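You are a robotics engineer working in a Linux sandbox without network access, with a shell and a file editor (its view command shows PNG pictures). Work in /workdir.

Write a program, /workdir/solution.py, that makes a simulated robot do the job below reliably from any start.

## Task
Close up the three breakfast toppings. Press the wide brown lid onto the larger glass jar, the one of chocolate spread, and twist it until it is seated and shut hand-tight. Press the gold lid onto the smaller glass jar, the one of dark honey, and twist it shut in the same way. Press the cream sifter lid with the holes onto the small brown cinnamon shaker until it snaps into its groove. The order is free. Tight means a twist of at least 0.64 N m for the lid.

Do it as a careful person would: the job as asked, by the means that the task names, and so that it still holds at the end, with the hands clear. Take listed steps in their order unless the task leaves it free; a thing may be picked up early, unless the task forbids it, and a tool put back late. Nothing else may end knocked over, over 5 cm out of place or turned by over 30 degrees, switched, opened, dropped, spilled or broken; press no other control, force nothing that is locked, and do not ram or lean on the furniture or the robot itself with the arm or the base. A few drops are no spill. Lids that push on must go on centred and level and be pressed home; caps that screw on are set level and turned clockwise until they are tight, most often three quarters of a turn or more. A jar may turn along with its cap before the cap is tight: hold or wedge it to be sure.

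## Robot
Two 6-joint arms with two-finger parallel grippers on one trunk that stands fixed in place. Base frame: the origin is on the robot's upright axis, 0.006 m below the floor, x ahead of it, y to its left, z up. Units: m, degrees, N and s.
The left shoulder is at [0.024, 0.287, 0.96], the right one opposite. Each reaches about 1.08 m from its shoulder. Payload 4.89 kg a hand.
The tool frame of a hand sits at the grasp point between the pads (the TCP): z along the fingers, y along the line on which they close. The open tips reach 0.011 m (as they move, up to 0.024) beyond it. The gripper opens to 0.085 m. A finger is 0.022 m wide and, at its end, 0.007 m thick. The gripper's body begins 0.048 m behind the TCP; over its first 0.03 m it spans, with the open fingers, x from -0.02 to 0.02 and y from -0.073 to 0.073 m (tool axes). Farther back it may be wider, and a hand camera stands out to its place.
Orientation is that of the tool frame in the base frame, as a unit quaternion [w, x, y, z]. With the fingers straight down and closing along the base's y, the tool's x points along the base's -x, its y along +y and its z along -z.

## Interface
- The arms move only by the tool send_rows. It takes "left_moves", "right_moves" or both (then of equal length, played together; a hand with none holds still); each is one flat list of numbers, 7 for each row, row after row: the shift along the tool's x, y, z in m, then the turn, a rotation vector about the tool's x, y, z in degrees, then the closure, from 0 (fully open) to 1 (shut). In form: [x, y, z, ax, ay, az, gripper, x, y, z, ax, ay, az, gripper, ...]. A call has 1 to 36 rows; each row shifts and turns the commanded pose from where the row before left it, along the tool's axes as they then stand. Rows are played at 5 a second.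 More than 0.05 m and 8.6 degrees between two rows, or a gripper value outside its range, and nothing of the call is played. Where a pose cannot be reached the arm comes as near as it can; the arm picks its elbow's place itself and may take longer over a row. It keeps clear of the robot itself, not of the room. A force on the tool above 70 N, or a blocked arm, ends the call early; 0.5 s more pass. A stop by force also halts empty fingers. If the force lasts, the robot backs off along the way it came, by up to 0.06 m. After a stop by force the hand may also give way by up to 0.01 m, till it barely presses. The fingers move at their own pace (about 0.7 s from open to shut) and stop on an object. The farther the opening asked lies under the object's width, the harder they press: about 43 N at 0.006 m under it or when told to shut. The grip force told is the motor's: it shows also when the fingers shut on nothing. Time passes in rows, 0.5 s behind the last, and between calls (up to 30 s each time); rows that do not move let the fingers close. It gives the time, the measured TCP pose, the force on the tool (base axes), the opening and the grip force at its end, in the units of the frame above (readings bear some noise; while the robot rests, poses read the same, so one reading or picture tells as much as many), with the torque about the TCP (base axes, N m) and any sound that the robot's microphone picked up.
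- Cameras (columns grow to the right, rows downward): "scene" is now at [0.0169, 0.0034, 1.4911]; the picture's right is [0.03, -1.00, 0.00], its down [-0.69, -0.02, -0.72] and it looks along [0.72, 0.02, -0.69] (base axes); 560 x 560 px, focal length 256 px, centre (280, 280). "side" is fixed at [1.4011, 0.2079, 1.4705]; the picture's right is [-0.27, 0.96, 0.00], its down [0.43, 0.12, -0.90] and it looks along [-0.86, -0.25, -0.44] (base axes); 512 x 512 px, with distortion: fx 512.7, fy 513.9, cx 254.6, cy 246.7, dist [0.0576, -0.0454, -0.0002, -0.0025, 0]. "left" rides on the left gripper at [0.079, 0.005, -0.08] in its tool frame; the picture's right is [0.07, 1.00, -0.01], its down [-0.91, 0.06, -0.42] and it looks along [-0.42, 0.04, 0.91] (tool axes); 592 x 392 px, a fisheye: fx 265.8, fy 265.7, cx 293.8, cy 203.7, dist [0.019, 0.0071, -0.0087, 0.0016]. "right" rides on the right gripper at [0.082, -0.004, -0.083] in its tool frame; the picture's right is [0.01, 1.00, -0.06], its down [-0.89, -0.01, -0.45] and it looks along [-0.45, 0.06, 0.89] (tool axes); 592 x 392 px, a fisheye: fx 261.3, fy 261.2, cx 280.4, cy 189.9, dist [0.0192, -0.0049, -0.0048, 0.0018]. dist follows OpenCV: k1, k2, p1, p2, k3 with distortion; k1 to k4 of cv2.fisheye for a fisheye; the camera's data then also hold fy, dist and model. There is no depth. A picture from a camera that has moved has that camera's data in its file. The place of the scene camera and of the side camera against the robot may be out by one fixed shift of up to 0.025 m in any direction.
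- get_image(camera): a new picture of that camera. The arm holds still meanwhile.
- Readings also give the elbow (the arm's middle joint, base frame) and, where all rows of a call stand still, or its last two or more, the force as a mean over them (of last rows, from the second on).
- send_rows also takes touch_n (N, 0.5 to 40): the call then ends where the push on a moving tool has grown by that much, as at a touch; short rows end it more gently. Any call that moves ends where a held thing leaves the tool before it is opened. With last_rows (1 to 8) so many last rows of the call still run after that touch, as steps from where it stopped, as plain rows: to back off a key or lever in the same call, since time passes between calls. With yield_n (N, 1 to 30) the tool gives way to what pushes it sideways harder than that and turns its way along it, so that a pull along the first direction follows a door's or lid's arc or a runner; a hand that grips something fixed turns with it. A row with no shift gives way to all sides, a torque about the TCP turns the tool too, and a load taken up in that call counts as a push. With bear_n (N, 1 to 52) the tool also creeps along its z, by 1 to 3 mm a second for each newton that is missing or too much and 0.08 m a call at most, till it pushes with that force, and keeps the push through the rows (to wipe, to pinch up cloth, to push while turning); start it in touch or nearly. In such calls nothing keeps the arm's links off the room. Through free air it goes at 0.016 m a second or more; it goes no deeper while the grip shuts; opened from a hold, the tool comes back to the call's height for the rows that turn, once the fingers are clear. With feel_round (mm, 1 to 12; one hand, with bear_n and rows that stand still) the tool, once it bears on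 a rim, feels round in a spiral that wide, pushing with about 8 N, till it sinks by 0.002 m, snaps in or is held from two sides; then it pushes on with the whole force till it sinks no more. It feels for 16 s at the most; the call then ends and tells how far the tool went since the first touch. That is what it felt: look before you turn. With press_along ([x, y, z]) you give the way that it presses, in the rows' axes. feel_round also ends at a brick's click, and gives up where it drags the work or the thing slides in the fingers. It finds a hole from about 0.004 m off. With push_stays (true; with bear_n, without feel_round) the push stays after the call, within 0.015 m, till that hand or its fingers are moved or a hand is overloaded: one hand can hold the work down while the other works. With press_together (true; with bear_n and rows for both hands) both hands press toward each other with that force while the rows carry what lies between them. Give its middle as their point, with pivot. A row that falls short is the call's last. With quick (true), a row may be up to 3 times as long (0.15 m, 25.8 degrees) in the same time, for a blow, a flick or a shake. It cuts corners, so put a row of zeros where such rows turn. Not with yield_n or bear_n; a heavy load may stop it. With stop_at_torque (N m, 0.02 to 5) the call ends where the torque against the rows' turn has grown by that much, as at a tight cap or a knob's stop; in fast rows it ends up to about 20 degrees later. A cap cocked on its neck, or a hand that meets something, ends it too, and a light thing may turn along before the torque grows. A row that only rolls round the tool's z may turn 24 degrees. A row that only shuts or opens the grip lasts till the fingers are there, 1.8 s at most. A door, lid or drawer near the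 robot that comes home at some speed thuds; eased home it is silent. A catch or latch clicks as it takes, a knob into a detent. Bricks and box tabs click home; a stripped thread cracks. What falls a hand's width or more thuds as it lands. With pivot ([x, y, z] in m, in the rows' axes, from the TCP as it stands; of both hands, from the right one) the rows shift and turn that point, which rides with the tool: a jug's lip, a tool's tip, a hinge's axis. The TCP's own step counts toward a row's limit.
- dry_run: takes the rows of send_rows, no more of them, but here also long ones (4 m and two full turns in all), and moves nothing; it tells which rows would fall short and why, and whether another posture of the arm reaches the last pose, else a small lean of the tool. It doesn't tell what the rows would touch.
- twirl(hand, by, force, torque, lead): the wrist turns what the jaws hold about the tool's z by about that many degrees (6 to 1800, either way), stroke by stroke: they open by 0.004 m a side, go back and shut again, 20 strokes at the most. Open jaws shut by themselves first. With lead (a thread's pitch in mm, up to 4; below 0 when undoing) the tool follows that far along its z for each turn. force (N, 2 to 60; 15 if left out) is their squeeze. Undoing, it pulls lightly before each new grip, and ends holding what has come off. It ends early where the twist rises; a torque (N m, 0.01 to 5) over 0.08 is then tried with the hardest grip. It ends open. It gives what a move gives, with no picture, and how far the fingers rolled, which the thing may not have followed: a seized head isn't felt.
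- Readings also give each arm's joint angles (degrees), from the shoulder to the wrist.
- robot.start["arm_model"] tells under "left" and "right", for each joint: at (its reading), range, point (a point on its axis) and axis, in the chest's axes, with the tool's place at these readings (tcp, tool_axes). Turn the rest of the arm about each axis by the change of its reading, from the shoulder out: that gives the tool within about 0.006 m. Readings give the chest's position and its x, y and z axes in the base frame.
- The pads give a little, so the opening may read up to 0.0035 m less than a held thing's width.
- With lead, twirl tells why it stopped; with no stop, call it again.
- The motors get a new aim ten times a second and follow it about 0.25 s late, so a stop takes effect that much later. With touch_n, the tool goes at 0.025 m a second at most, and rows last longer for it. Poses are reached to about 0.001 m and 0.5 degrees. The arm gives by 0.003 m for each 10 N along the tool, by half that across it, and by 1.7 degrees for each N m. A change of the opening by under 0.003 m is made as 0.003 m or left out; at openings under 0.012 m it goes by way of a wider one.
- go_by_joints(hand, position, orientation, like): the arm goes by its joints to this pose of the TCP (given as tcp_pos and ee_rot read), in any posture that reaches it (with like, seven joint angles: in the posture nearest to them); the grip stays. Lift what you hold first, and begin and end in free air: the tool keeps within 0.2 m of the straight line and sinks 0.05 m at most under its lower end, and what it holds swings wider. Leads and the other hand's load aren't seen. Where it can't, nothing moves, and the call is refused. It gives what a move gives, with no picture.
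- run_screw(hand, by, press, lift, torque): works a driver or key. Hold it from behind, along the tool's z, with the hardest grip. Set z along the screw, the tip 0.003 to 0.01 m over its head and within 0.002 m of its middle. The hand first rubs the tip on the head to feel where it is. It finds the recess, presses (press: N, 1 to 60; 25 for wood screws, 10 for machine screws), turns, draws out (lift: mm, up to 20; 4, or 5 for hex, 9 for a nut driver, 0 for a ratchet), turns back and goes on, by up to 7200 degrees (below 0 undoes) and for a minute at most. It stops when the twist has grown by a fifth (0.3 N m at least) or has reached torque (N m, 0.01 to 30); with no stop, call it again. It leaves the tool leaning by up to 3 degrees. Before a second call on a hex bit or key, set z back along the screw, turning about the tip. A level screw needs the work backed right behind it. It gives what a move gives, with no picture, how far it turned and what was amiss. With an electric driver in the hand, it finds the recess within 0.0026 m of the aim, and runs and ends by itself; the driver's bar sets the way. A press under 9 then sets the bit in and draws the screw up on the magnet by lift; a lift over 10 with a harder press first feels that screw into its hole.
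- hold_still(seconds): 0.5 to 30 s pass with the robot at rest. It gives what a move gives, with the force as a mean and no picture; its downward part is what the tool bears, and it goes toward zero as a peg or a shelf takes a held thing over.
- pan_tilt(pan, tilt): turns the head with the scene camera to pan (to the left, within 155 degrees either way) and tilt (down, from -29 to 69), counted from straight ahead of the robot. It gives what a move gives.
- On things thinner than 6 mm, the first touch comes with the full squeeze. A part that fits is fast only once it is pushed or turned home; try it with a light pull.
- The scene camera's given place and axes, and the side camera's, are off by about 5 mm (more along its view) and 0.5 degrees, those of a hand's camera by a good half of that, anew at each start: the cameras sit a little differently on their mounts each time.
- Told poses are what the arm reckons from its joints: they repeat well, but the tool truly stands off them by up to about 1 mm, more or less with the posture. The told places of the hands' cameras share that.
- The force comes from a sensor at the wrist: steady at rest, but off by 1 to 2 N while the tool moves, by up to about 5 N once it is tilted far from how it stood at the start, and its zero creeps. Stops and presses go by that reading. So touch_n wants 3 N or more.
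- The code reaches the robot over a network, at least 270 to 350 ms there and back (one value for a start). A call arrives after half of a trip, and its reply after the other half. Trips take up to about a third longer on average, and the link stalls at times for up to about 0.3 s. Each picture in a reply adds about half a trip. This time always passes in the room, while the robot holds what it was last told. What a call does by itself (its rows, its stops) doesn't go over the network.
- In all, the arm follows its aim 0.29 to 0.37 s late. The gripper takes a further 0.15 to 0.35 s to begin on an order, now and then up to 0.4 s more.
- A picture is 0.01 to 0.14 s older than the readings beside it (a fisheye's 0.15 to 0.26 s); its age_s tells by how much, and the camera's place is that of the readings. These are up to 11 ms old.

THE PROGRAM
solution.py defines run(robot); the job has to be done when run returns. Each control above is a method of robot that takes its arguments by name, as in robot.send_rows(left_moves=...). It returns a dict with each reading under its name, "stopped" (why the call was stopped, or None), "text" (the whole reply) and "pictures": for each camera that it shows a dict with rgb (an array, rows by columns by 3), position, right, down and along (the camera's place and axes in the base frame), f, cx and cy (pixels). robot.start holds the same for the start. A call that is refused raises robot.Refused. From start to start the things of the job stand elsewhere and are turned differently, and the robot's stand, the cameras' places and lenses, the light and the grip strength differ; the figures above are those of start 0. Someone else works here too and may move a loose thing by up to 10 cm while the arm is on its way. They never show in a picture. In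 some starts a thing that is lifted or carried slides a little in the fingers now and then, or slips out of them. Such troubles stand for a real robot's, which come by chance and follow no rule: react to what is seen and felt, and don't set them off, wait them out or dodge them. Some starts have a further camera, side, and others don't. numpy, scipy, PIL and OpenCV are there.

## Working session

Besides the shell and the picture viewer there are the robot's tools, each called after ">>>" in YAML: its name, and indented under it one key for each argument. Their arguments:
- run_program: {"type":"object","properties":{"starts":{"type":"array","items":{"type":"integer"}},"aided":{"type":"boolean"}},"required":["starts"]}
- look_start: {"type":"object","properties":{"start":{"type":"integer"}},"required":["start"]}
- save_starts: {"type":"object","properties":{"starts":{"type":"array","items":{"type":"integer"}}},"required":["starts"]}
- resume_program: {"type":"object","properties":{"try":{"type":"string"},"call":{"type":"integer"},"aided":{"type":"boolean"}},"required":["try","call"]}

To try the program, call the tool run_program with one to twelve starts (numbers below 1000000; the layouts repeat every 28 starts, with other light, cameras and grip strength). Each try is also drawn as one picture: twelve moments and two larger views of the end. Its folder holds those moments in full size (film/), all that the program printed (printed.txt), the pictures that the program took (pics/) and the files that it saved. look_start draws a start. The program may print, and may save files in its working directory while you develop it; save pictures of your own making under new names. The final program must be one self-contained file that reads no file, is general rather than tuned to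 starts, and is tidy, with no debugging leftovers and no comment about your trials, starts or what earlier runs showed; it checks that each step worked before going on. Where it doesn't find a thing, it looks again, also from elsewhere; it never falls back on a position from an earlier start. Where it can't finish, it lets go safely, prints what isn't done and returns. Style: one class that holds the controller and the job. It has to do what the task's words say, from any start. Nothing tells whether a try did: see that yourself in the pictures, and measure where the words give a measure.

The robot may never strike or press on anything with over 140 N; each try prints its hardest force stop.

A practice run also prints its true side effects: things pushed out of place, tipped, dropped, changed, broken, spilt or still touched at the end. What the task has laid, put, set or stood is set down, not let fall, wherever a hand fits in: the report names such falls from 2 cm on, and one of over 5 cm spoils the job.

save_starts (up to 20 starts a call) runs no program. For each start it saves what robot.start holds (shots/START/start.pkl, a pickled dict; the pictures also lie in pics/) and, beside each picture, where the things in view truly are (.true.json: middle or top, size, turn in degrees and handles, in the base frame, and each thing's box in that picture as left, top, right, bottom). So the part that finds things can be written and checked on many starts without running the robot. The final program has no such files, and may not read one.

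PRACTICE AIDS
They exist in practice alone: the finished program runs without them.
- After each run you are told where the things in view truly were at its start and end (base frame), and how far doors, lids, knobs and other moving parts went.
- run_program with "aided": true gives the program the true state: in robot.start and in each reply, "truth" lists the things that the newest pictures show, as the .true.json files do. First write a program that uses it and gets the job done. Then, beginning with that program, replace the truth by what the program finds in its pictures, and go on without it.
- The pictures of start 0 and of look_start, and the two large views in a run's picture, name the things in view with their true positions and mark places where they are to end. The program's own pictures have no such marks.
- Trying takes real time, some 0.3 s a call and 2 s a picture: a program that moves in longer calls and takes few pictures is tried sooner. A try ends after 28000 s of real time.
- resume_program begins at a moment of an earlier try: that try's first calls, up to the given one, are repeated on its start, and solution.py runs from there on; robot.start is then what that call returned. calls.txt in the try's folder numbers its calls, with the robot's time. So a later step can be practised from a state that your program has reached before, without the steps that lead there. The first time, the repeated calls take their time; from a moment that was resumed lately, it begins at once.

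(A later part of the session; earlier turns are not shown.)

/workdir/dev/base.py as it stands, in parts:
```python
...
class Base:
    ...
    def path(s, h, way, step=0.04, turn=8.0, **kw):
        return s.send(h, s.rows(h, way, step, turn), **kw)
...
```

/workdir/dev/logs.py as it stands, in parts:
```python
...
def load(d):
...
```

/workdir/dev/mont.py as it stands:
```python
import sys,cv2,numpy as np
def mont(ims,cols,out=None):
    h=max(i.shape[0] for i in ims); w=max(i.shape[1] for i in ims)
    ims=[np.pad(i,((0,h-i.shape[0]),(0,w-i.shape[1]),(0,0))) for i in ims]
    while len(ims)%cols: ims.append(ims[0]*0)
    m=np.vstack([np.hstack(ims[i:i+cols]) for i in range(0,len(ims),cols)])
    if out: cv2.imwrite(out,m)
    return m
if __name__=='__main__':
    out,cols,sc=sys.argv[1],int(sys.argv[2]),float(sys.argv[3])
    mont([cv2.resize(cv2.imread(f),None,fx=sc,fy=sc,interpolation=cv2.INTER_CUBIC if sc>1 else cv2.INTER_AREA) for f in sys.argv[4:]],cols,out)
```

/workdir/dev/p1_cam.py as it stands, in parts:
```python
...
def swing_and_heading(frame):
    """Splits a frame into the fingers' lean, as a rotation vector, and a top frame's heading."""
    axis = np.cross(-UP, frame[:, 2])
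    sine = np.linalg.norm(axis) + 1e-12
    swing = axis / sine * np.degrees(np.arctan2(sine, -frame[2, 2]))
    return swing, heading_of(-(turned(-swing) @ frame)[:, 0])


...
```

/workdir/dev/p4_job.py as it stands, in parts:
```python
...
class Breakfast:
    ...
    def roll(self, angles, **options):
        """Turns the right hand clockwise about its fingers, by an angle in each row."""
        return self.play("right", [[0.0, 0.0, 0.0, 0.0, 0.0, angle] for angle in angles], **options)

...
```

>>> run_program:
  starts: [1008,2019,3029,4040,5050,6069,7078,8089,9095,10098,11112,12116]

```text
start 1008: the program ran to its end; ended at 726 s after 316 calls; force stops 0; side effects: none; picture: runs/029_start1008/film.png
truly, at the start (base frame, m): cinnamon shaker middle [0.513, 0.22, 0.939], turned 12.0 degrees; choc spread jar middle [0.908, -0.032, 0.971], turned 110.0 degrees; honey jar middle [0.774, 0.035, 0.964], turned -3.0 degrees; sifter lid middle [0.497, 0.317, 0.923], turned -3.0 degrees; glass measuring jug middle [0.502, 0.475, 0.963], turned 1.0 degrees; eggshell middle [0.639, 0.373, 0.929], turned 24.0 degrees; quarter-cup measure middle [0.635, 0.198, 0.927], turned 129.0 degrees; breakfast bowl middle [0.515, 0.046, 0.949], turned 36.0 degrees; half-cup measure middle [0.7, 0.308, 0.932], turned -150.0 degrees; eggshell middle [0.668, 0.437, 0.937], turned 1.0 degrees; small plastic cup middle [0.731, 0.202, 0.934], turned -16.0 degrees; canister lid middle [0.742, 0.521, 1.05], turned 42.0 degrees; blue-rimmed ramekin middle [0.812, 0.245, 0.947], turned 35.0 degrees; oats canister middle [0.742, 0.521, 0.975], turned 42.0 degrees; spoon middle [0.618, -0.064, 0.924], turned 13.0 degrees
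truly, at the end (base frame, m): cinnamon shaker middle [0.513, 0.22, 0.939], turned 12.0 degrees; choc spread jar middle [0.906, -0.033, 0.971], turned 116.0 degrees; honey jar middle [0.772, 0.033, 0.964], turned -5.0 degrees; glass measuring jug middle [0.502, 0.475, 0.963], turned 1.0 degrees; canister lid middle [0.742, 0.521, 1.05], turned 42.0 degrees; eggshell middle [0.639, 0.373, 0.929], turned 24.0 degrees; sifter lid middle [0.513, 0.22, 0.965], turned -3.0 degrees; eggshell middle [0.668, 0.437, 0.937], turned 1.0 degrees; kitchen scale middle [0.623, -0.709, 0.925], turned -88.0 degrees; half-cup measure middle [0.7, 0.308, 0.932], turned -150.0 degrees; oats canister middle [0.742, 0.521, 0.975], turned 42.0 degrees; kitchen scale tare button middle [0.539, -0.767, 0.935], slid to -0.0 (shut 0.0, open 0.002); quarter-cup measure middle [0.635, 0.198, 0.927], turned 129.0 degrees; small plastic cup middle [0.731, 0.202, 0.934], turned -16.0 degrees; apple middle [0.878, -0.532, 0.949], turned 41.0 degrees; blue-rimmed ramekin middle [0.812, 0.245, 0.947], turned 35.0 degrees
truly, parts that move: kitchen scale tare button slides from 0 (shut) to 2 (open) mm: -0 at the start, -0 to -0 on the way, -0 at the end; pantry cupboard drawer slides from 0 (shut) to 445 (open) mm: 0 at the start, 0 to 0 on the way, 0 at the end; top utensil unit drawer slides from 0 (shut) to 445 (open) mm: 0 at the start, 0 to 0 on the way, 0 at the end
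Setback: the right hand fell short: it is off its aim.

start 2019: the program ran to its end; ended at 633 s after 288 calls; force stops 0; side effects: none; picture: runs/029_start2019/film.png
truly, at the start (base frame, m): cinnamon shaker middle [0.469, 0.183, 0.933], turned -27.0 degrees; choc spread jar middle [0.445, -0.241, 0.964], turned -29.0 degrees; honey jar middle [0.673, -0.241, 0.957], turned -35.0 degrees; breakfast bowl middle [0.468, 0.005, 0.943], turned -58.0 degrees; spoon middle [0.553, -0.081, 0.918], turned 37.0 degrees; lid middle [0.559, -0.309, 0.919], turned 0.0 degrees; quarter-cup measure middle [0.603, 0.106, 0.921], turned -180.0 degrees; sifter lid middle [0.518, 0.268, 0.917], turned -9.0 degrees; half-cup measure middle [0.637, 0.211, 0.926], turned -162.0 degrees; small plastic cup middle [0.718, 0.102, 0.928], turned -13.0 degrees
truly, at the end (base frame, m): cinnamon shaker middle [0.469, 0.183, 0.933], turned -27.0 degrees; choc spread jar middle [0.445, -0.241, 0.964], turned -30.0 degrees; honey jar middle [0.672, -0.241, 0.957], turned -34.0 degrees; glass measuring jug middle [0.533, 0.419, 0.957], turned -44.0 degrees; canister lid middle [0.771, 0.489, 1.044], turned -5.0 degrees; lid middle [0.445, -0.241, 1.013], turned 89.0 degrees; eggshell middle [0.67, 0.354, 0.931], turned -6.0 degrees; eggshell middle [0.621, 0.311, 0.923], turned 32.0 degrees; apple middle [0.758, -0.564, 0.94], turned -11.0 degrees; lid middle [0.672, -0.241, 1.002], turned 89.0 degrees; kitchen scale middle [0.486, -0.745, 0.918], turned -77.0 degrees; sifter lid middle [0.469, 0.183, 0.959], turned -11.0 degrees; oats canister middle [0.771, 0.489, 0.968], turned -5.0 degrees; half-cup measure middle [0.637, 0.211, 0.926], turned -162.0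 degrees; blue-rimmed ramekin middle [0.792, 0.253, 0.941], turned -1.0 degrees; kitchen scale tare button middle [0.415, -0.819, 0.928], slid to -0.0 (shut 0.0, open 0.002)
truly, parts that move: kitchen scale tare button slides from 0 (shut) to 2 (open) mm: -0 at the start, -0 to -0 on the way, -0 at the end; pantry cupboard drawer slides from 0 (shut) to 445 (open) mm: 0 at the start, 0 to 0 on the way, 0 at the end; top utensil unit drawer slides from 0 (shut) to 445 (open) mm: 0 at the start, 0 to 0 on the way, 0 at the end
Setback: the sifter lid has turned in the fingers.
Setback: the sifter lid has turned in the fingers.

start 3029: the program ran to its end; ended at 605 s after 259 calls; force stops 0; side effects: none; picture: runs/029_start3029/film.png
truly, at the start (base frame, m): cinnamon shaker middle [0.522, 0.203, 0.937], turned 110.0 degrees; choc spread jar middle [0.735, -0.177, 0.969], turned -87.0 degrees; honey jar middle [0.879, -0.248, 0.962], turned -169.0 degrees; sifter lid middle [0.53, 0.319, 0.921], turned -10.0 degrees; lid middle [0.561, -0.283, 0.924], turned -1.0 degrees; breakfast bowl middle [0.534, 0.027, 0.947], turned -32.0 degrees; eggshell middle [0.671, 0.321, 0.927], turned -52.0 degrees; quarter-cup measure middle [0.652, 0.085, 0.925], turned 130.0 degrees; half-cup measure middle [0.711, 0.221, 0.93], turned -150.0 degrees; lid middle [0.703, -0.322, 0.921], turned -6.0 degrees; glass measuring jug middle [0.593, 0.453, 0.961], turned 49.0 degrees; small plastic cup middle [0.746, 0.123, 0.932], turned -7.0 degrees; eggshell middle [0.716, 0.367, 0.934], turned -7.0 degrees; spoon middle [0.58, -0.089, 0.922], turned 8.0 degrees; blue-rimmed ramekin middle [0.832, 0.161, 0.945], turned -4.0 degrees
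truly, at the end (base frame, m): cinnamon shaker middle [0.522, 0.202, 0.937], turned 110.0 degrees; choc spread jar middle [0.735, -0.177, 0.969], turned -90.0 degrees; honey jar middle [0.882, -0.252, 0.962], turned -172.0 degrees; glass measuring jug middle [0.593, 0.453, 0.961], turned 49.0 degrees; kitchen scale tare button middle [0.419, -0.655, 0.933], slid to -0.0 (shut 0.0, open 0.002); kitchen scale middle [0.515, -0.691, 0.923], turned -143.0 degrees; sifter lid middle [0.522, 0.202, 0.963], turned -9.0 degrees; eggshell middle [0.671, 0.321, 0.927], turned -52.0 degrees; eggshell middle [0.716, 0.367, 0.934], turned -7.0 degrees; apple middle [0.767, -0.584, 0.947], turned -21.0 degrees; canister lid middle [0.819, 0.501, 1.048], turned -6.0 degrees; half-cup measure middle [0.711, 0.221, 0.93], turned -150.0 degrees; oats canister middle [0.819, 0.501, 0.973], turned -6.0 degrees; lid middle [0.735, -0.177, 1.017], turned 86.0 degrees; small plastic cup middle [0.746, 0.123, 0.932], turned -7.0 degrees; pot holder middle [0.766, -0.784, 0.917], its own corners [[0.85, -0.901, 0.917], [0.89, -0.717, 0.916], [0.688, -0.672, 0.917], [0.647, -0.856, 0.918]], 100% lying open
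truly, parts that move: kitchen scale tare button slides from 0 (shut) to 2 (open) mm: -0 at the start, -0 to -0 on the way, -0 at the end; top utensil unit drawer slides from 0 (shut) to 445 (open) mm: 0 at the start, 0 to 0 on the way, 0 at the end; pantry cupboard drawer slides from 0 (shut) to 445 (open) mm: 0 at the start, 0 to 0 on the way, 0 at the end

start 4040: the program ran to its end; ended at 677 s after 310 calls; force stops 0; side effects: none; picture: runs/029_start4040/film.png
truly, at the start (base frame, m): cinnamon shaker middle [0.44, 0.248, 0.932], turned -76.0 degrees; choc spread jar middle [0.8, -0.035, 0.964], turned 104.0 degrees; honey jar middle [0.755, 0.085, 0.957], turned 102.0 degrees; lid middle [0.519, -0.149, 0.919], turned 6.0 degrees; spoon middle [0.528, -0.028, 0.917], turned 37.0 degrees; lid middle [0.756, -0.167, 0.916], turned 7.0 degrees; breakfast bowl middle [0.473, 0.112, 0.942], turned 25.0 degrees; sifter lid middle [0.413, 0.369, 0.916], turned 10.0 degrees
truly, at the end (base frame, m): cinnamon shaker middle [0.44, 0.248, 0.932], turned -76.0 degrees; choc spread jar middle [0.804, -0.038, 0.964], turned 108.0 degrees; honey jar middle [0.754, 0.086, 0.957], turned 102.0 degrees; canister lid middle [0.611, 0.608, 1.043], turned 32.0 degrees; half-cup measure middle [0.552, 0.311, 0.925], turned -130.0 degrees; eggshell middle [0.54, 0.441, 0.922], turned -24.0 degrees; kitchen scale middle [0.619, -0.657, 0.918], turned -83.0 degrees; eggshell middle [0.575, 0.489, 0.929], turned 5.0 degrees; glass measuring jug middle [0.385, 0.478, 0.956], turned 9.0 degrees; sifter lid middle [0.44, 0.248, 0.958], turned 10.0 degrees; kitchen scale tare button middle [0.541, -0.722, 0.928], slid to -0.0 (shut 0.0, open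 0.002); oats canister middle [0.611, 0.608, 0.968], turned 32.0 degrees; small plastic cup middle [0.665, 0.262, 0.927], turned 30.0 degrees; blue-rimmed ramekin middle [0.773, 0.388, 0.94], turned 6.0 degrees; quarter-cup measure middle [0.64, 0.178, 0.92], turned 138.0 degrees; breakfast bowl middle [0.473, 0.112, 0.942], turned 25.0 degrees
truly, parts that move: kitchen scale tare button slides from 0 (shut) to 2 (open) mm: -0 at the start, -0 to -0 on the way, -0 at the end; pantry cupboard drawer slides from 0 (shut) to 445 (open) mm: 0 at the start, 0 to 0 on the way, 0 at the end; top utensil unit drawer slides from 0 (shut) to 445 (open) mm: 0 at the start, 0 to 0 on the way, 0 at the end

start 5050: the program ran to its end; ended at 624 s after 267 calls; force stops 0; side effects: none; picture: runs/029_start5050/film.png
truly, at the start (base frame, m): cinnamon shaker middle [0.458, 0.272, 0.932], turned -45.0 degrees; choc spread jar middle [0.79, -0.075, 0.964], turned -100.0 degrees; honey jar middle [0.889, 0.041, 0.957], turned 13.0 degrees; half-cup measure middle [0.594, 0.311, 0.925], turned -159.0 degrees; sifter lid middle [0.545, 0.413, 0.916], turned 7.0 degrees; eggshell middle [0.619, 0.463, 0.93], turned 3.0 degrees; eggshell middle [0.641, 0.432, 0.921], turned 1.0 degrees; glass measuring jug middle [0.497, 0.536, 0.956], turned 22.0 degrees; blue-rimmed ramekin middle [0.747, 0.398, 0.94], turned 38.0 degrees; canister lid middle [0.732, 0.573, 1.043], turned 56.0 degrees; breakfast bowl middle [0.514, 0.129, 0.942], turned 24.0 degrees; small plastic cup middle [0.73, 0.244, 0.927], turned -41.0 degrees; quarter-cup measure middle [0.66, 0.155, 0.92], turned 144.0 degrees; spoon middle [0.526, -0.05, 0.917], turned 41.0 degrees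; oats canister middle [0.732, 0.573, 0.968], turned 56.0 degrees; lid middle [0.658, -0.18, 0.919], turned 6.0 degrees
truly, at the end (base frame, m): cinnamon shaker middle [0.459, 0.272, 0.932], turned -45.0 degrees; choc spread jar middle [0.79, -0.077, 0.964], turned -95.0 degrees; honey jar middle [0.89, 0.042, 0.957], turned 13.0 degrees; sifter lid middle [0.459, 0.272, 0.958], turned 6.0 degrees; glass measuring jug middle [0.497, 0.536, 0.956], turned 22.0 degrees; eggshell middle [0.619, 0.463, 0.93], turned 3.0 degrees; half-cup measure middle [0.594, 0.311, 0.925], turned -159.0 degrees; eggshell middle [0.641, 0.432, 0.921], turned 1.0 degrees; kitchen scale middle [0.601, -0.683, 0.918], turned -86.0 degrees; canister lid middle [0.732, 0.573, 1.043], turned 56.0 degrees; kitchen scale tare button middle [0.519, -0.743, 0.928], slid to -0.0 (shut 0.0, open 0.002); blue-rimmed ramekin middle [0.747, 0.398, 0.94], turned 38.0 degrees; oats canister middle [0.732, 0.573, 0.968], turned 56.0 degrees; small plastic cup middle [0.73, 0.244, 0.927], turned -41.0 degrees; breakfast bowl middle [0.514, 0.129, 0.942], turned 24.0 degrees; quarter-cup measure middle [0.66, 0.155, 0.92], turned 144.0 degrees
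truly, parts that move: kitchen scale tare button slides from 0 (shut) to 2 (open) mm: -0 at the start, -0 to -0 on the way, -0 at the end; pantry cupboard drawer slides from 0 (shut) to 445 (open) mm: 0 at the start, 0 to 0 on the way, 0 at the end; top utensil unit drawer slides from 0 (shut) to 445 (open) mm: 0 at the start, 0 to 0 on the way, 0 at the end

start 6069: the program ran to its end; ended at 685 s after 298 calls; force stops 0; side effects: none; picture: runs/029_start6069/film.png
truly, at the start (base frame, m): cinnamon shaker middle [0.528, 0.153, 0.932], turned 67.0 degrees; choc spread jar middle [0.78, -0.185, 0.964], turned -9.0 degrees; honey jar middle [0.894, -0.052, 0.957], turned -88.0 degrees; lid middle [0.587, -0.325, 0.919], turned -3.0 degrees; spoon middle [0.597, -0.149, 0.917], turned 24.0 degrees; lid middle [0.722, -0.369, 0.916], turned -2.0 degrees; sifter lid middle [0.538, 0.248, 0.917], turned -6.0 degrees; breakfast bowl middle [0.586, -0.012, 0.943], turned -21.0 degrees
truly, at the end (base frame, m): cinnamon shaker middle [0.527, 0.153, 0.932], turned 67.0 degrees; choc spread jar middle [0.778, -0.188, 0.964], turned -5.0 degrees; honey jar middle [0.894, -0.053, 0.957], turned -90.0 degrees; glass measuring jug middle [0.588, 0.44, 0.956], turned 25.0 degrees; eggshell middle [0.716, 0.357, 0.931], turned -6.0 degrees; half-cup measure middle [0.663, 0.222, 0.925], turned -132.0 degrees; sifter lid middle [0.527, 0.153, 0.959], turned -6.0 degrees; canister lid middle [0.853, 0.441, 1.044], turned -14.0 degrees; kitchen scale middle [0.537, -0.775, 0.918], turned -94.0 degrees; eggshell middle [0.756, 0.348, 0.922], turned -47.0 degrees; apple middle [0.842, -0.549, 0.941], turned 61.0 degrees; oats canister middle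 [0.853, 0.441, 0.968], turned -14.0 degrees; kitchen scale tare button middle [0.447, -0.823, 0.928], slid to -0.0 (shut 0.0, open 0.002); lid middle [0.778, -0.188, 1.013], turned 91.0 degrees; spoon middle [0.597, -0.149, 0.917], turned 24.0 degrees; blue-rimmed ramekin middle [0.853, 0.22, 0.94], turned -3.0 degrees
truly, parts that move: kitchen scale tare button slides from 0 (shut) to 2 (open) mm: -0 at the start, -0 to -0 on the way, -0 at the end; top utensil unit drawer slides from 0 (shut) to 445 (open) mm: 0 at the start, 0 to 0 on the way, 0 at the end; pantry cupboard drawer slides from 0 (shut) to 445 (open) mm: 0 at the start, 0 to 0 on the way, 0 at the end

start 7078: the program ran to its end; ended at 732 s after 307 calls; force stops 0; side effects: none; picture: runs/029_start7078/film.png
truly, at the start (base frame, m): cinnamon shaker middle [0.51, 0.224, 0.933], turned -113.0 degrees; choc spread jar middle [0.77, -0.12, 0.965], turned -96.0 degrees; honey jar middle [0.795, 0.066, 0.958], turned -84.0 degrees; lid middle [0.505, -0.198, 0.92], turned -1.0 degrees; spoon middle [0.537, -0.098, 0.918], turned 15.0 degrees; sifter lid middle [0.569, 0.324, 0.918], turned -3.0 degrees; glass measuring jug middle [0.502, 0.43, 0.957], turned -43.0 degrees; half-cup measure middle [0.669, 0.257, 0.926], turned -137.0 degrees; breakfast bowl middle [0.538, 0.037, 0.944], turned 8.0 degrees; eggshell middle [0.648, 0.363, 0.923], turned -3.0 degrees; quarter-cup measure middle [0.653, 0.121, 0.922], turned 141.0 degrees; small plastic cup middle [0.719, 0.167, 0.928], turned 11.0 degrees; lid middle [0.652, -0.269, 0.917], turned 1.0 degrees; eggshell middle [0.673, 0.396, 0.932], turned -5.0 degrees; canister lid middle [0.728, 0.549, 1.045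], turned -15.0 degrees; blue-rimmed ramekin middle [0.839, 0.285, 0.941], turned -4.0 degrees
truly, at the end (base frame, m): cinnamon shaker middle [0.51, 0.223, 0.933], turned -113.0 degrees; choc spread jar middle [0.77, -0.122, 0.965], turned -94.0 degrees; honey jar middle [0.794, 0.063, 0.958], turned -88.0 degrees; glass measuring jug middle [0.499, 0.435, 0.957], turned -43.0 degrees; canister lid middle [0.728, 0.549, 1.045], turned -15.0 degrees; eggshell middle [0.673, 0.396, 0.932], turned -5.0 degrees; sifter lid middle [0.51, 0.223, 0.96], turned -4.0 degrees; eggshell middle [0.648, 0.363, 0.923], turned -3.0 degrees; kitchen scale middle [0.509, -0.739, 0.919], turned -93.0 degrees; half-cup measure middle [0.669, 0.257, 0.927], turned -137.0 degrees; oats canister middle [0.728, 0.549, 0.969], turned -15.0 degrees; apple middle [0.82, -0.572, 0.942], turned 17.0 degrees; kitchen scale tare button middle [0.42, -0.788, 0.929], slid to -0.0 (shut 0.0, open 0.002); small plastic cup middle [0.719, 0.167, 0.928], turned 11.0 degrees; blue-rimmed ramekin middle [0.839, 0.285, 0.941], turned -4.0 degrees; pot holder middle [0.766, -0.752, 0.913], its own corners [[0.855, -0.865, 0.914], [0.888, -0.68, 0.913], [0.683, -0.644, 0.914], [0.65, -0.828, 0.914]], 100% lying open
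truly, parts that move: kitchen scale tare button slides from 0 (shut) to 2 (open) mm: -0 at the start, -0 to -0 on the way, -0 at the end; pantry cupboard drawer slides from 0 (shut) to 445 (open) mm: 0 at the start, 0 to 0 on the way, 0 at the end; top utensil unit drawer slides from 0 (shut) to 445 (open) mm: 0 at the start, 0 to 0 on the way, 0 at the end
Setback: the hand met something beside the sifter lid.

start 8089: the program ran to its end; ended at 777 s after 329 calls; force stops 0; side effects: none; picture: runs/029_start8089/film.png
truly, at the start (base frame, m): cinnamon shaker middle [0.498, 0.149, 0.938], turned -61.0 degrees; choc spread jar middle [0.71, -0.111, 0.969], turned 18.0 degrees; honey jar middle [0.826, -0.034, 0.962], turned -105.0 degrees; sifter lid middle [0.487, 0.268, 0.922], turned 0.0 degrees; half-cup measure middle [0.621, 0.207, 0.931], turned -167.0 degrees; eggshell middle [0.654, 0.304, 0.927], turned 58.0 degrees; glass measuring jug middle [0.56, 0.432, 0.962], turned -13.0 degrees; eggshell middle [0.657, 0.356, 0.936], turned -2.0 degrees; breakfast bowl middle [0.488, 0.002, 0.948], turned 40.0 degrees; quarter-cup measure middle [0.651, 0.081, 0.926], turned 143.0 degrees; small plastic cup middle [0.715, 0.117, 0.933], turned 50.0 degrees; spoon middle [0.525, -0.132, 0.922], turned 21.0 degrees; lid middle [0.541, -0.318, 0.924], turned -4.0 degrees; blue-rimmed ramekin middle [0.796, 0.184, 0.945], turned 51.0 degrees; canister lid middle [0.706, 0.53, 1.049], turned -41.0 degrees; oats canister middle [0.706, 0.53, 0.973], turned -41.0 degrees
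truly, at the end (base frame, m): cinnamon shaker middle [0.498, 0.148, 0.938], turned -61.0 degrees; choc spread jar middle [0.71, -0.111, 0.969], turned 18.0 degrees; honey jar middle [0.827, -0.035, 0.962], turned -111.0 degrees; glass measuring jug middle [0.56, 0.432, 0.962], turned -13.0 degrees; canister lid middle [0.706, 0.53, 1.049], turned -41.0 degrees; eggshell middle [0.657, 0.356, 0.936], turned -2.0 degrees; eggshell middle [0.654, 0.304, 0.927], turned 58.0 degrees; oats canister middle [0.706, 0.53, 0.973], turned -41.0 degrees; half-cup measure middle [0.621, 0.207, 0.931], turned -167.0 degrees; sifter lid middle [0.498, 0.148, 0.964], turned 0.0 degrees; kitchen scale middle [0.54, -0.784, 0.923], turned -91.0 degrees; apple middle [0.844, -0.606, 0.946], turned 19.0 degrees; kitchen scale tare button middle [0.453, -0.838, 0.933], slid to -0.0 (shut 0.0, open 0.002); blue-rimmed ramekin middle [0.796, 0.184, 0.945], turned 51.0 degrees; small plastic cup middle [0.715, 0.117, 0.933], turned 50.0 degrees; spoon middle [0.525, -0.132, 0.922], turned 21.0 degrees
truly, parts that move: top utensil unit drawer slides from 0 (shut) to 445 (open) mm: 0 at the start, 0 to 0 on the way, 0 at the end; kitchen scale tare button slides from 0 (shut) to 2 (open) mm: -0 at the start, -0 to -0 on the way, -0 at the end; pantry cupboard drawer slides from 0 (shut) to 445 (open) mm: 0 at the start, 0 to 0 on the way, 0 at the end
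Setback: the right hand fell short: stopped in row 7 (right hand): the held thing left the tool; the commanded pose is now the measured one.

start 9095: the program ran to its end; ended at 750 s after 308 calls; force stops 0; side effects: none; picture: runs/029_start9095/film.png
truly, at the start (base frame, m): cinnamon shaker middle [0.537, 0.225, 0.94], turned -56.0 degrees; choc spread jar middle [0.797, -0.117, 0.972], turned 85.0 degrees; honey jar middle [0.946, 0.183, 0.965], turned -19.0 degrees; breakfast bowl middle [0.553, 0.094, 0.951], turned 33.0 degrees; sifter lid middle [0.533, 0.374, 0.925], turned 4.0 degrees; half-cup measure middle [0.673, 0.299, 0.933], turned -155.0 degrees; eggshell middle [0.624, 0.4, 0.93], turned 43.0 degrees; quarter-cup measure middle [0.718, 0.141, 0.929], turned 129.0 degrees; glass measuring jug middle [0.565, 0.489, 0.964], turned 54.0 degrees; small plastic cup middle [0.779, 0.238, 0.935], turned -3.0 degrees; eggshell middle [0.683, 0.442, 0.938], turned 3.0 degrees; spoon middle [0.672, -0.032, 0.925], turned 43.0 degrees; canister lid middle [0.718, 0.556, 1.052], turned -36.0 degrees
truly, at the end (base frame, m): cinnamon shaker middle [0.537, 0.224, 0.94], turned -56.0 degrees; choc spread jar middle [0.797, -0.114, 0.972], turned 88.0 degrees; honey jar middle [0.947, 0.186, 0.965], turned -15.0 degrees; glass measuring jug middle [0.565, 0.489, 0.964], turned 54.0 degrees; canister lid middle [0.718, 0.556, 1.052], turned -36.0 degrees; eggshell middle [0.624, 0.4, 0.93], turned 43.0 degrees; sifter lid middle [0.537, 0.224, 0.967], turned 4.0 degrees; eggshell middle [0.683, 0.442, 0.938], turned 3.0 degrees; half-cup measure middle [0.673, 0.299, 0.933], turned -155.0 degrees; oats canister middle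 [0.718, 0.556, 0.976], turned -36.0 degrees; kitchen scale middle [0.686, -0.704, 0.926], turned -85.0 degrees; kitchen scale tare button middle [0.605, -0.766, 0.936], slid to -0.0 (shut 0.0, open 0.002); small plastic cup middle [0.779, 0.238, 0.935], turned -3.0 degrees; breakfast bowl middle [0.553, 0.094, 0.951], turned 33.0 degrees; blue-rimmed ramekin middle [0.86, 0.362, 0.948], turned 59.0 degrees; quarter-cup measure middle [0.718, 0.141, 0.929], turned 129.0 degrees
truly, parts that move: kitchen scale tare button slides from 0 (shut) to 2 (open) mm: -0 at the start, -0 to -0 on the way, -0 at the end; pantry cupboard drawer slides from 0 (shut) to 445 (open) mm: 0 at the start, 0 to 0 on the way, 0 at the end; top utensil unit drawer slides from 0 (shut) to 445 (open) mm: 0 at the start, 0 to 0 on the way, 0 at the end

start 10098: the program ran to its end; ended at 706 s after 316 calls; force stops 0; side effects: none; picture: runs/029_start10098/film.png
truly, at the start (base frame, m): cinnamon shaker middle [0.477, 0.122, 0.94], turned -114.0 degrees; choc spread jar middle [0.824, -0.179, 0.972], turned 138.0 degrees; honey jar middle [0.732, -0.317, 0.965], turned -10.0 degrees; lid middle [0.5, -0.298, 0.927], turned -6.0 degrees; lid middle [0.623, -0.421, 0.924], turned -11.0 degrees; spoon middle [0.557, -0.194, 0.925], turned 6.0 degrees; breakfast bowl middle [0.483, -0.043, 0.95], turned -52.0 degrees; quarter-cup measure middle [0.672, -0.046, 0.928], turned 128.0 degrees; sifter lid middle [0.585, 0.161, 0.924], turned -3.0 degrees
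truly, at the end (base frame, m): cinnamon shaker middle [0.477, 0.122, 0.94], turned -114.0 degrees; choc spread jar middle [0.825, -0.182, 0.972], turned 137.0 degrees; honey jar middle [0.733, -0.316, 0.965], turned -10.0 degrees; glass measuring jug middle [0.553, 0.378, 0.964], turned 24.0 degrees; canister lid middle [0.776, 0.354, 1.051], turned 25.0 degrees; lid middle [0.733, -0.316, 1.009], turned 79.0 degrees; eggshell middle [0.685, 0.279, 0.938], turned -8.0 degrees; eggshell middle [0.631, 0.24, 0.93], turned -13.0 degrees; oats canister middle [0.776, 0.354, 0.976], turned 25.0 degrees; sifter lid middle [0.478, 0.122, 0.968], turned -3.0 degrees; spoon middle [0.557, -0.194, 0.925], turned 6.0 degrees; apple middle [0.783, -0.726, 0.951], turned -24.0 degrees; half-cup measure middle [0.691, 0.144, 0.933], turned -150.0 degrees; kitchen scale middle [0.46, -0.845, 0.926], turned -97.0 degrees
truly, parts that move: top utensil unit drawer slides from 0 (shut) to 445 (open) mm: 0 at the start, 0 to 0 on the way, 0 at the end; pantry cupboard drawer slides from 0 (shut) to 445 (open) mm: 0 at the start, 0 to 0 on the way, 0 at the end

start 11112: the program ran to its end; ended at 761 s after 303 calls; force stops 0; side effects: none; picture: runs/029_start11112/film.png
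truly, at the start (base frame, m): cinnamon shaker middle [0.507, 0.218, 0.937], turned 18.0 degrees; choc spread jar middle [0.791, -0.104, 0.969], turned -19.0 degrees; honey jar middle [0.92, 0.169, 0.962], turned 63.0 degrees; breakfast bowl middle [0.552, 0.084, 0.948], turned 7.0 degrees; sifter lid middle [0.476, 0.365, 0.922], turned 3.0 degrees; quarter-cup measure middle [0.636, 0.192, 0.926], turned 177.0 degrees; half-cup measure middle [0.622, 0.302, 0.93], turned -151.0 degrees; glass measuring jug middle [0.473, 0.487, 0.961], turned 63.0 degrees; eggshell middle [0.606, 0.405, 0.927], turned 26.0 degrees; small plastic cup middle [0.733, 0.256, 0.932], turned 22.0 degrees; spoon middle [0.639, -0.049, 0.922], turned 53.0 degrees
truly, at the end (base frame, m): cinnamon shaker middle [0.507, 0.217, 0.937], turned 18.0 degrees; choc spread jar middle [0.792, -0.101, 0.969], turned -20.0 degrees; honey jar middle [0.921, 0.17, 0.962], turned 62.0 degrees; glass measuring jug middle [0.473, 0.487, 0.961], turned 63.0 degrees; eggshell middle [0.606, 0.405, 0.927], turned 26.0 degrees; half-cup measure middle [0.622, 0.302, 0.93], turned -151.0 degrees; sifter lid middle [0.507, 0.217, 0.964], turned 3.0 degrees; eggshell middle [0.645, 0.514, 0.935], turned -41.0 degrees; canister lid middle [0.758, 0.571, 1.049], turned 11.0 degrees; kitchen scale middle [0.678, -0.693, 0.923], turned -84.0 degrees; kitchen scale tare button middle [0.598, -0.757, 0.933], slid to -0.0 (shut 0.0, open 0.002); blue-rimmed ramekin middle [0.767, 0.382, 0.945], turned 66.0 degrees; small plastic cup middle [0.733, 0.256, 0.932], turned 22.0 degrees; quarter-cup measure middle [0.636, 0.192, 0.926], turned 177.0 degrees; oats canister middle [0.758, 0.571, 0.973], turned 11.0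 degrees; breakfast bowl middle [0.552, 0.084, 0.948], turned 7.0 degrees
truly, parts that move: kitchen scale tare button slides from 0 (shut) to 2 (open) mm: -0 at the start, -0 to -0 on the way, -0 at the end; pantry cupboard drawer slides from 0 (shut) to 445 (open) mm: 0 at the start, 0 to 0 on the way, 0 at the end; top utensil unit drawer slides from 0 (shut) to 445 (open) mm: 0 at the start, 0 to 0 on the way, 0 at the end

start 12116: the program ran to its end; ended at 710 s after 308 calls; force stops 0; side effects: none; picture: runs/029_start12116/film.png
truly, at the start (base frame, m): cinnamon shaker middle [0.469, 0.302, 0.938], turned 7.0 degrees; choc spread jar middle [0.755, -0.063, 0.97], turned 115.0 degrees; honey jar middle [0.773, 0.07, 0.963], turned -25.0 degrees; lid middle [0.551, -0.128, 0.925], turned 5.0 degrees; breakfast bowl middle [0.468, 0.129, 0.949], turned 0.0 degrees; spoon middle [0.591, 0.003, 0.923], turned 26.0 degrees; sifter lid middle [0.519, 0.377, 0.923], turned 5.0 degrees; glass measuring jug middle [0.44, 0.478, 0.962], turned 9.0 degrees; lid middle [0.734, -0.169, 0.922], turned 11.0 degrees; half-cup measure middle [0.623, 0.335, 0.931], turned -138.0 degrees; eggshell middle [0.589, 0.422, 0.928], turned -8.0 degrees; quarter-cup measure middle [0.653, 0.169, 0.927], turned 116.0 degrees
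truly, at the end (base frame, m): cinnamon shaker middle [0.469, 0.302, 0.938], turned 7.0 degrees; choc spread jar middle [0.756, -0.066, 0.97], turned 116.0 degrees; honey jar middle [0.772, 0.074, 0.963], turned -27.0 degrees; sifter lid middle [0.469, 0.302, 0.965], turned 6.0 degrees; canister lid middle [0.634, 0.604, 1.05], turned 29.0 degrees; glass measuring jug middle [0.44, 0.478, 0.962], turned 9.0 degrees; eggshell middle [0.589, 0.422, 0.928], turned -8.0 degrees; eggshell middle [0.602, 0.479, 0.936], turned 6.0 degrees; half-cup measure middle [0.623, 0.335, 0.932], turned -138.0 degrees; kitchen scale middle [0.646, -0.666, 0.924], turned -83.0 degrees; kitchen scale tare button middle [0.568, -0.731, 0.934], slid to -0.0 (shut 0.0, open 0.002); oats canister middle [0.634, 0.604, 0.974], turned 29.0 degrees; small plastic cup middle [0.701, 0.273, 0.933], turned 48.0 degrees; blue-rimmed ramekin middle [0.754, 0.405, 0.946], turned 28.0 degrees; breakfast bowl middle [0.468, 0.129, 0.949], turned 0.0 degrees; quarter-cup measure middle [0.653, 0.169, 0.927], turned 116.0 degrees
truly, parts that move: kitchen scale tare button slides from 0 (shut) to 2 (open) mm: -0 at the start, -0 to -0 on the way, -0 at the end; pantry cupboard drawer slides from 0 (shut) to 445 (open) mm: 0 at the start, 0 to 0 on the way, 0 at the end; top utensil unit drawer slides from 0 (shut) to 445 (open) mm: 0 at the start, 0 to 0 on the way, 0 at the end
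Setback: the right hand fell short: stopped in row 8 (right hand): the held thing left the tool; the commanded pose is now the measured one.
```

```bash
cd /workdir && md5sum solution.py runs/029_start1008/solution.py
head -5 runs/029_start8089/calls.txt; for s in 8089 12116; do echo == $s; grep -n -i "left the" runs/029_start$s/calls.txt | cut -c1-220; done; ls runs/029_start8089/pics | grep png | tail -5; ls runs/029_start8089/pics | wc -l; ls runs/029_start8089/film
```

```text
e41be77d565ab9b225be36a7ba4ac9b7  solution.py
e41be77d565ab9b225be36a7ba4ac9b7  runs/029_start1008/solution.py
1 1.5 s send_rows
2 1.9 s get_image
3 4.2 s send_rows
4 4.6 s get_image
5 6.8 s send_rows
== 8089
== 12116
359_right.png
361_right.png
363_right.png
365_right.png
375_right.png
164
00_0s.png
01_27s.png
02_70s.png
03_100s.png
04_127s.png
05_189s.png
06_242s.png
07_337s.png
08_417s.png
09_518s.png
10_715s.png
11_777s.png
```

```bash
cd /workdir/dev && python - <<'EOF'
import glob,cv2,numpy as np
from mont import mont
ims=[]
for d in sorted(glob.glob('../runs/029_*'),key=lambda d:int(d.split('start')[1])):
    im=cv2.imread(sorted(glob.glob(d+'/film/*.png'))[-1]); h,w=im.shape[:2]
    c=cv2.resize(im[int(.36*h):int(.66*h),int(.28*w):int(.76*w)],(530,330),interpolation=cv2.INTER_CUBIC)
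    ims.append(cv2.putText(c,d.split('start')[1],(5,20),0,.7,(0,255,255),2))
mont(ims,3,'/tmp/end29.png')
EOF
```

```text
(no output)
```

View /tmp/end29.png

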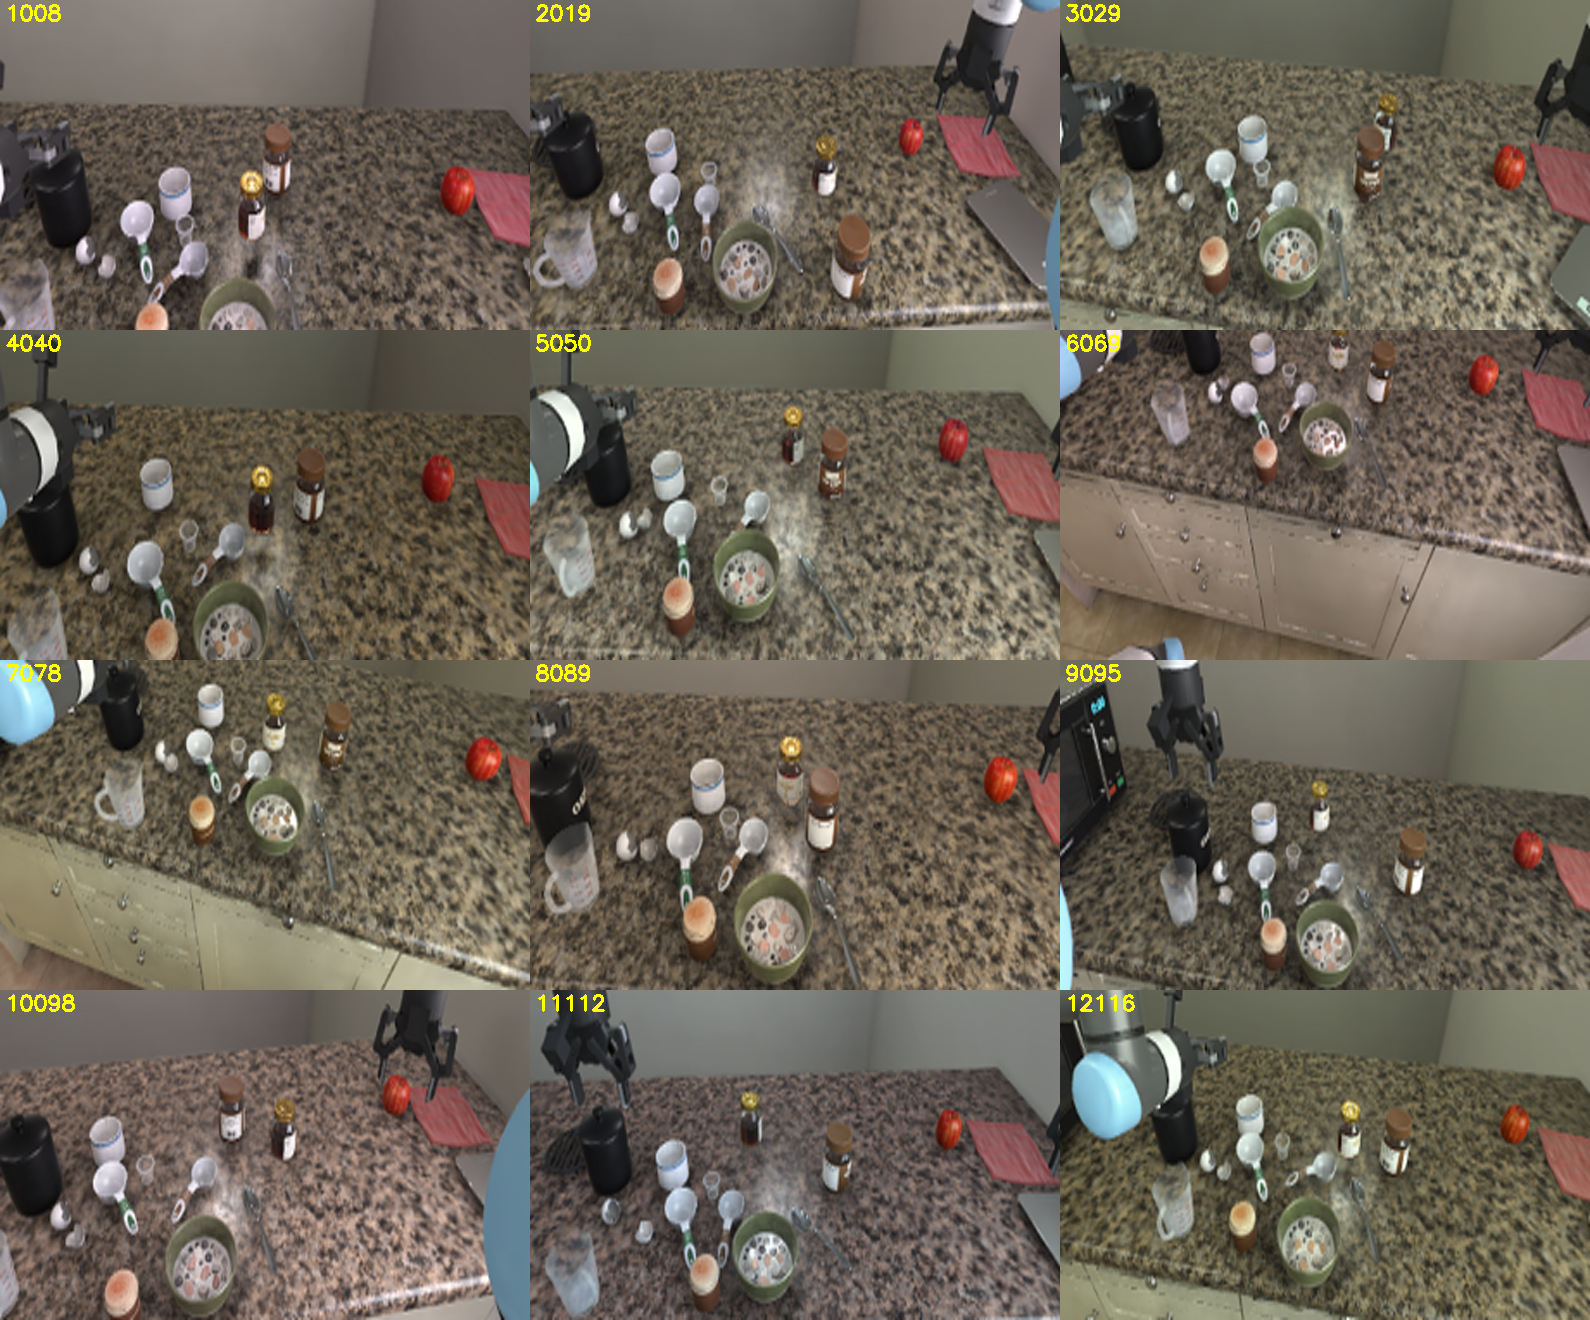

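```bash
cd /workdir/dev && cat > allpics.py <<'EOF'
import glob,cv2,sys,os
from mont import mont
fs=[f for f in sorted(glob.glob('../runs/'+sys.argv[1]+'/pics/*.png')) if not os.path.basename(f).startswith('000')][int(sys.argv[2]):int(sys.argv[3])]
mont([cv2.putText(cv2.resize(cv2.imread(f),(200,132),interpolation=cv2.INTER_AREA),os.path.basename(f)[:5],(2,14),0,.5,(0,255,255),2) for f in fs],8,sys.argv[4])
EOF
python allpics.py 029_start8089 28 200 /tmp/p1.png; python allpics.py 029_start12116 28 200 /tmp/p2.png
```

```text
(no output)
```

View /tmp/p1.png

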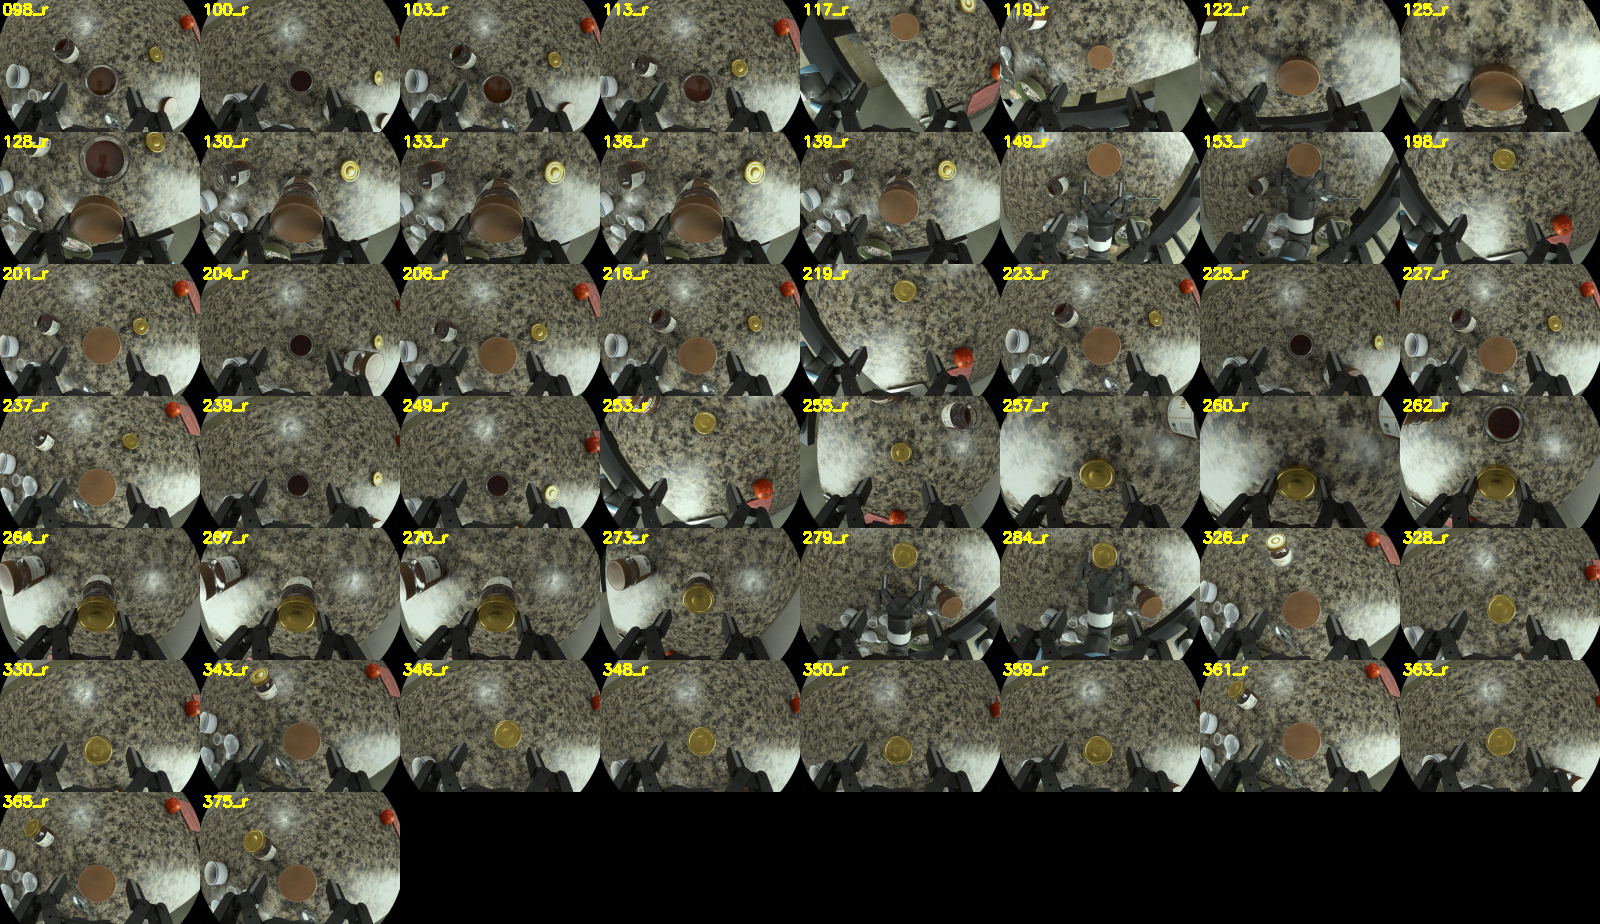

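View /tmp/p2.png

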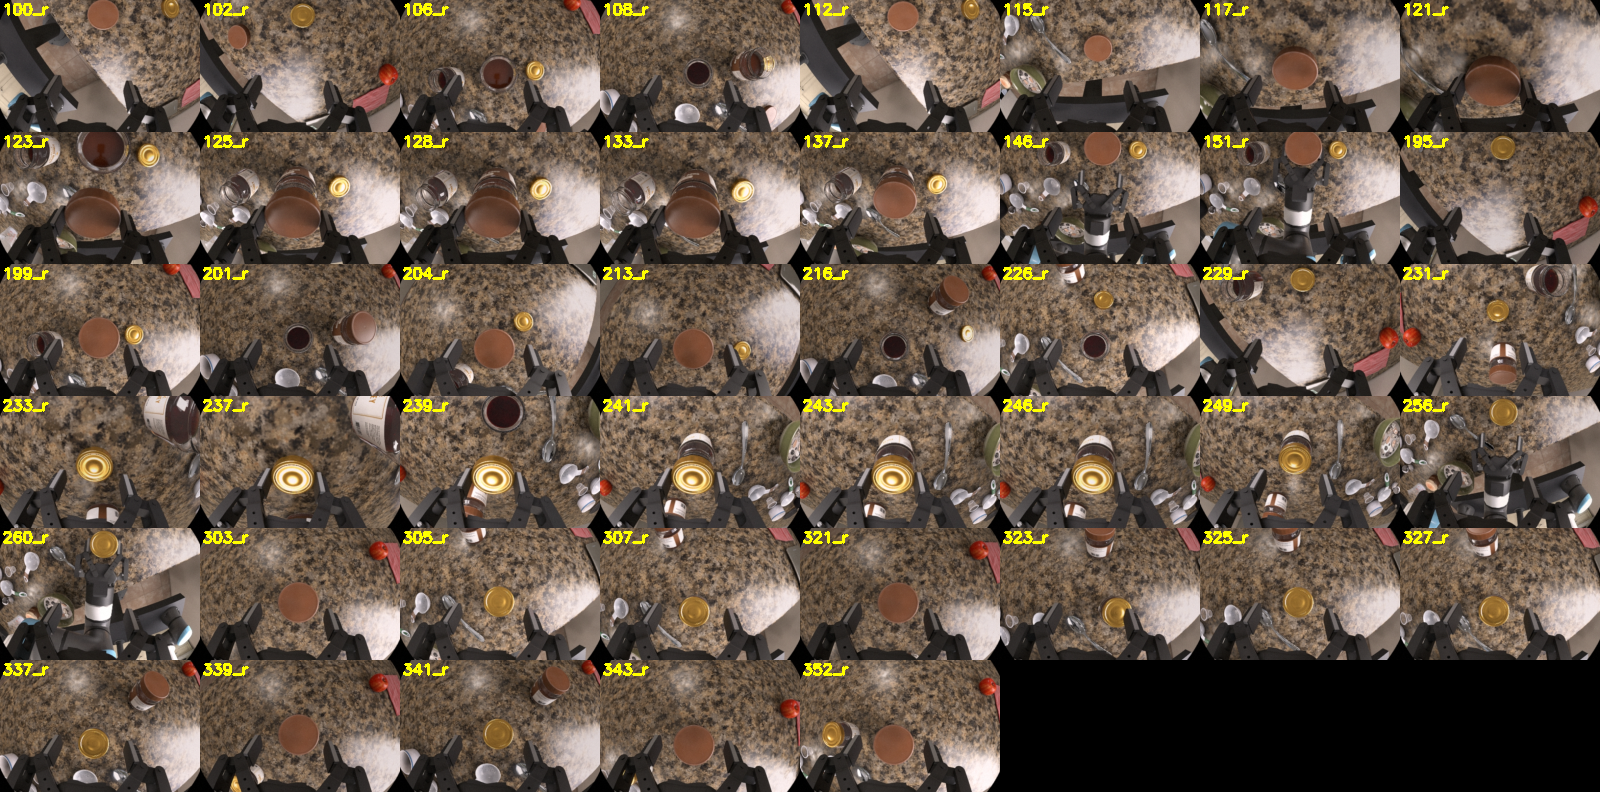

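```bash
cd /workdir/dev && cp ../solution.py final_029.py && python - <<'EOF'
from logs import *
L=load('../runs/025_start67')
for e in L:
    if e['where'][-2:]==['shut','stay'] and 'carry_jar' in e['where']:
        r=e['read']; R=Rotation.from_quat(np.roll(r['right_ee_rot'],-1)).as_matrix()
        print(e['i'],r['right_tcp_pos'],r['right_finger_gap'],round(np.linalg.norm(swing_and_heading(R)[0])),r['time'])
EOF
sed -n '176,179p' ../runs/025_start67/calls.txt
cat > ../solution.py <<'EOF'
def run(robot):
    for depth in range(0, 19, 3):
        r = robot.send_rows(right_moves=[0, 0, 0, 0, 0, 0, 1] * 3)
        print(depth, r["right_finger_gap"], r["right_wrist_force"], r["right_tcp_pos"])
        robot.send_rows(right_moves=[0, 0, 0, 0, 0, 0, 0] * 2)
        robot.send_rows(right_moves=[0, 0, 0.003, 0, 0, 0, 0] + [0] * 7)
EOF
```

```text
84 [0.8017, -0.0548, 0.9712] 0.0687 45 181.5
178 [0.7311, -0.0352, 1.0117] 0.0585 35 399.3
201 [0.7924, -0.0553, 1.0107] 0.0588 45 448.3
222 [0.8532, 0.0512, 0.989] 0.0755 45 502.6
313 [0.7204, 0.0087, 1.0158] 0.0734 45 704.2
176 394.6 s send_rows
177 396.5 s send_rows
178 399.3 s send_rows
179 399.6 s get_image
```

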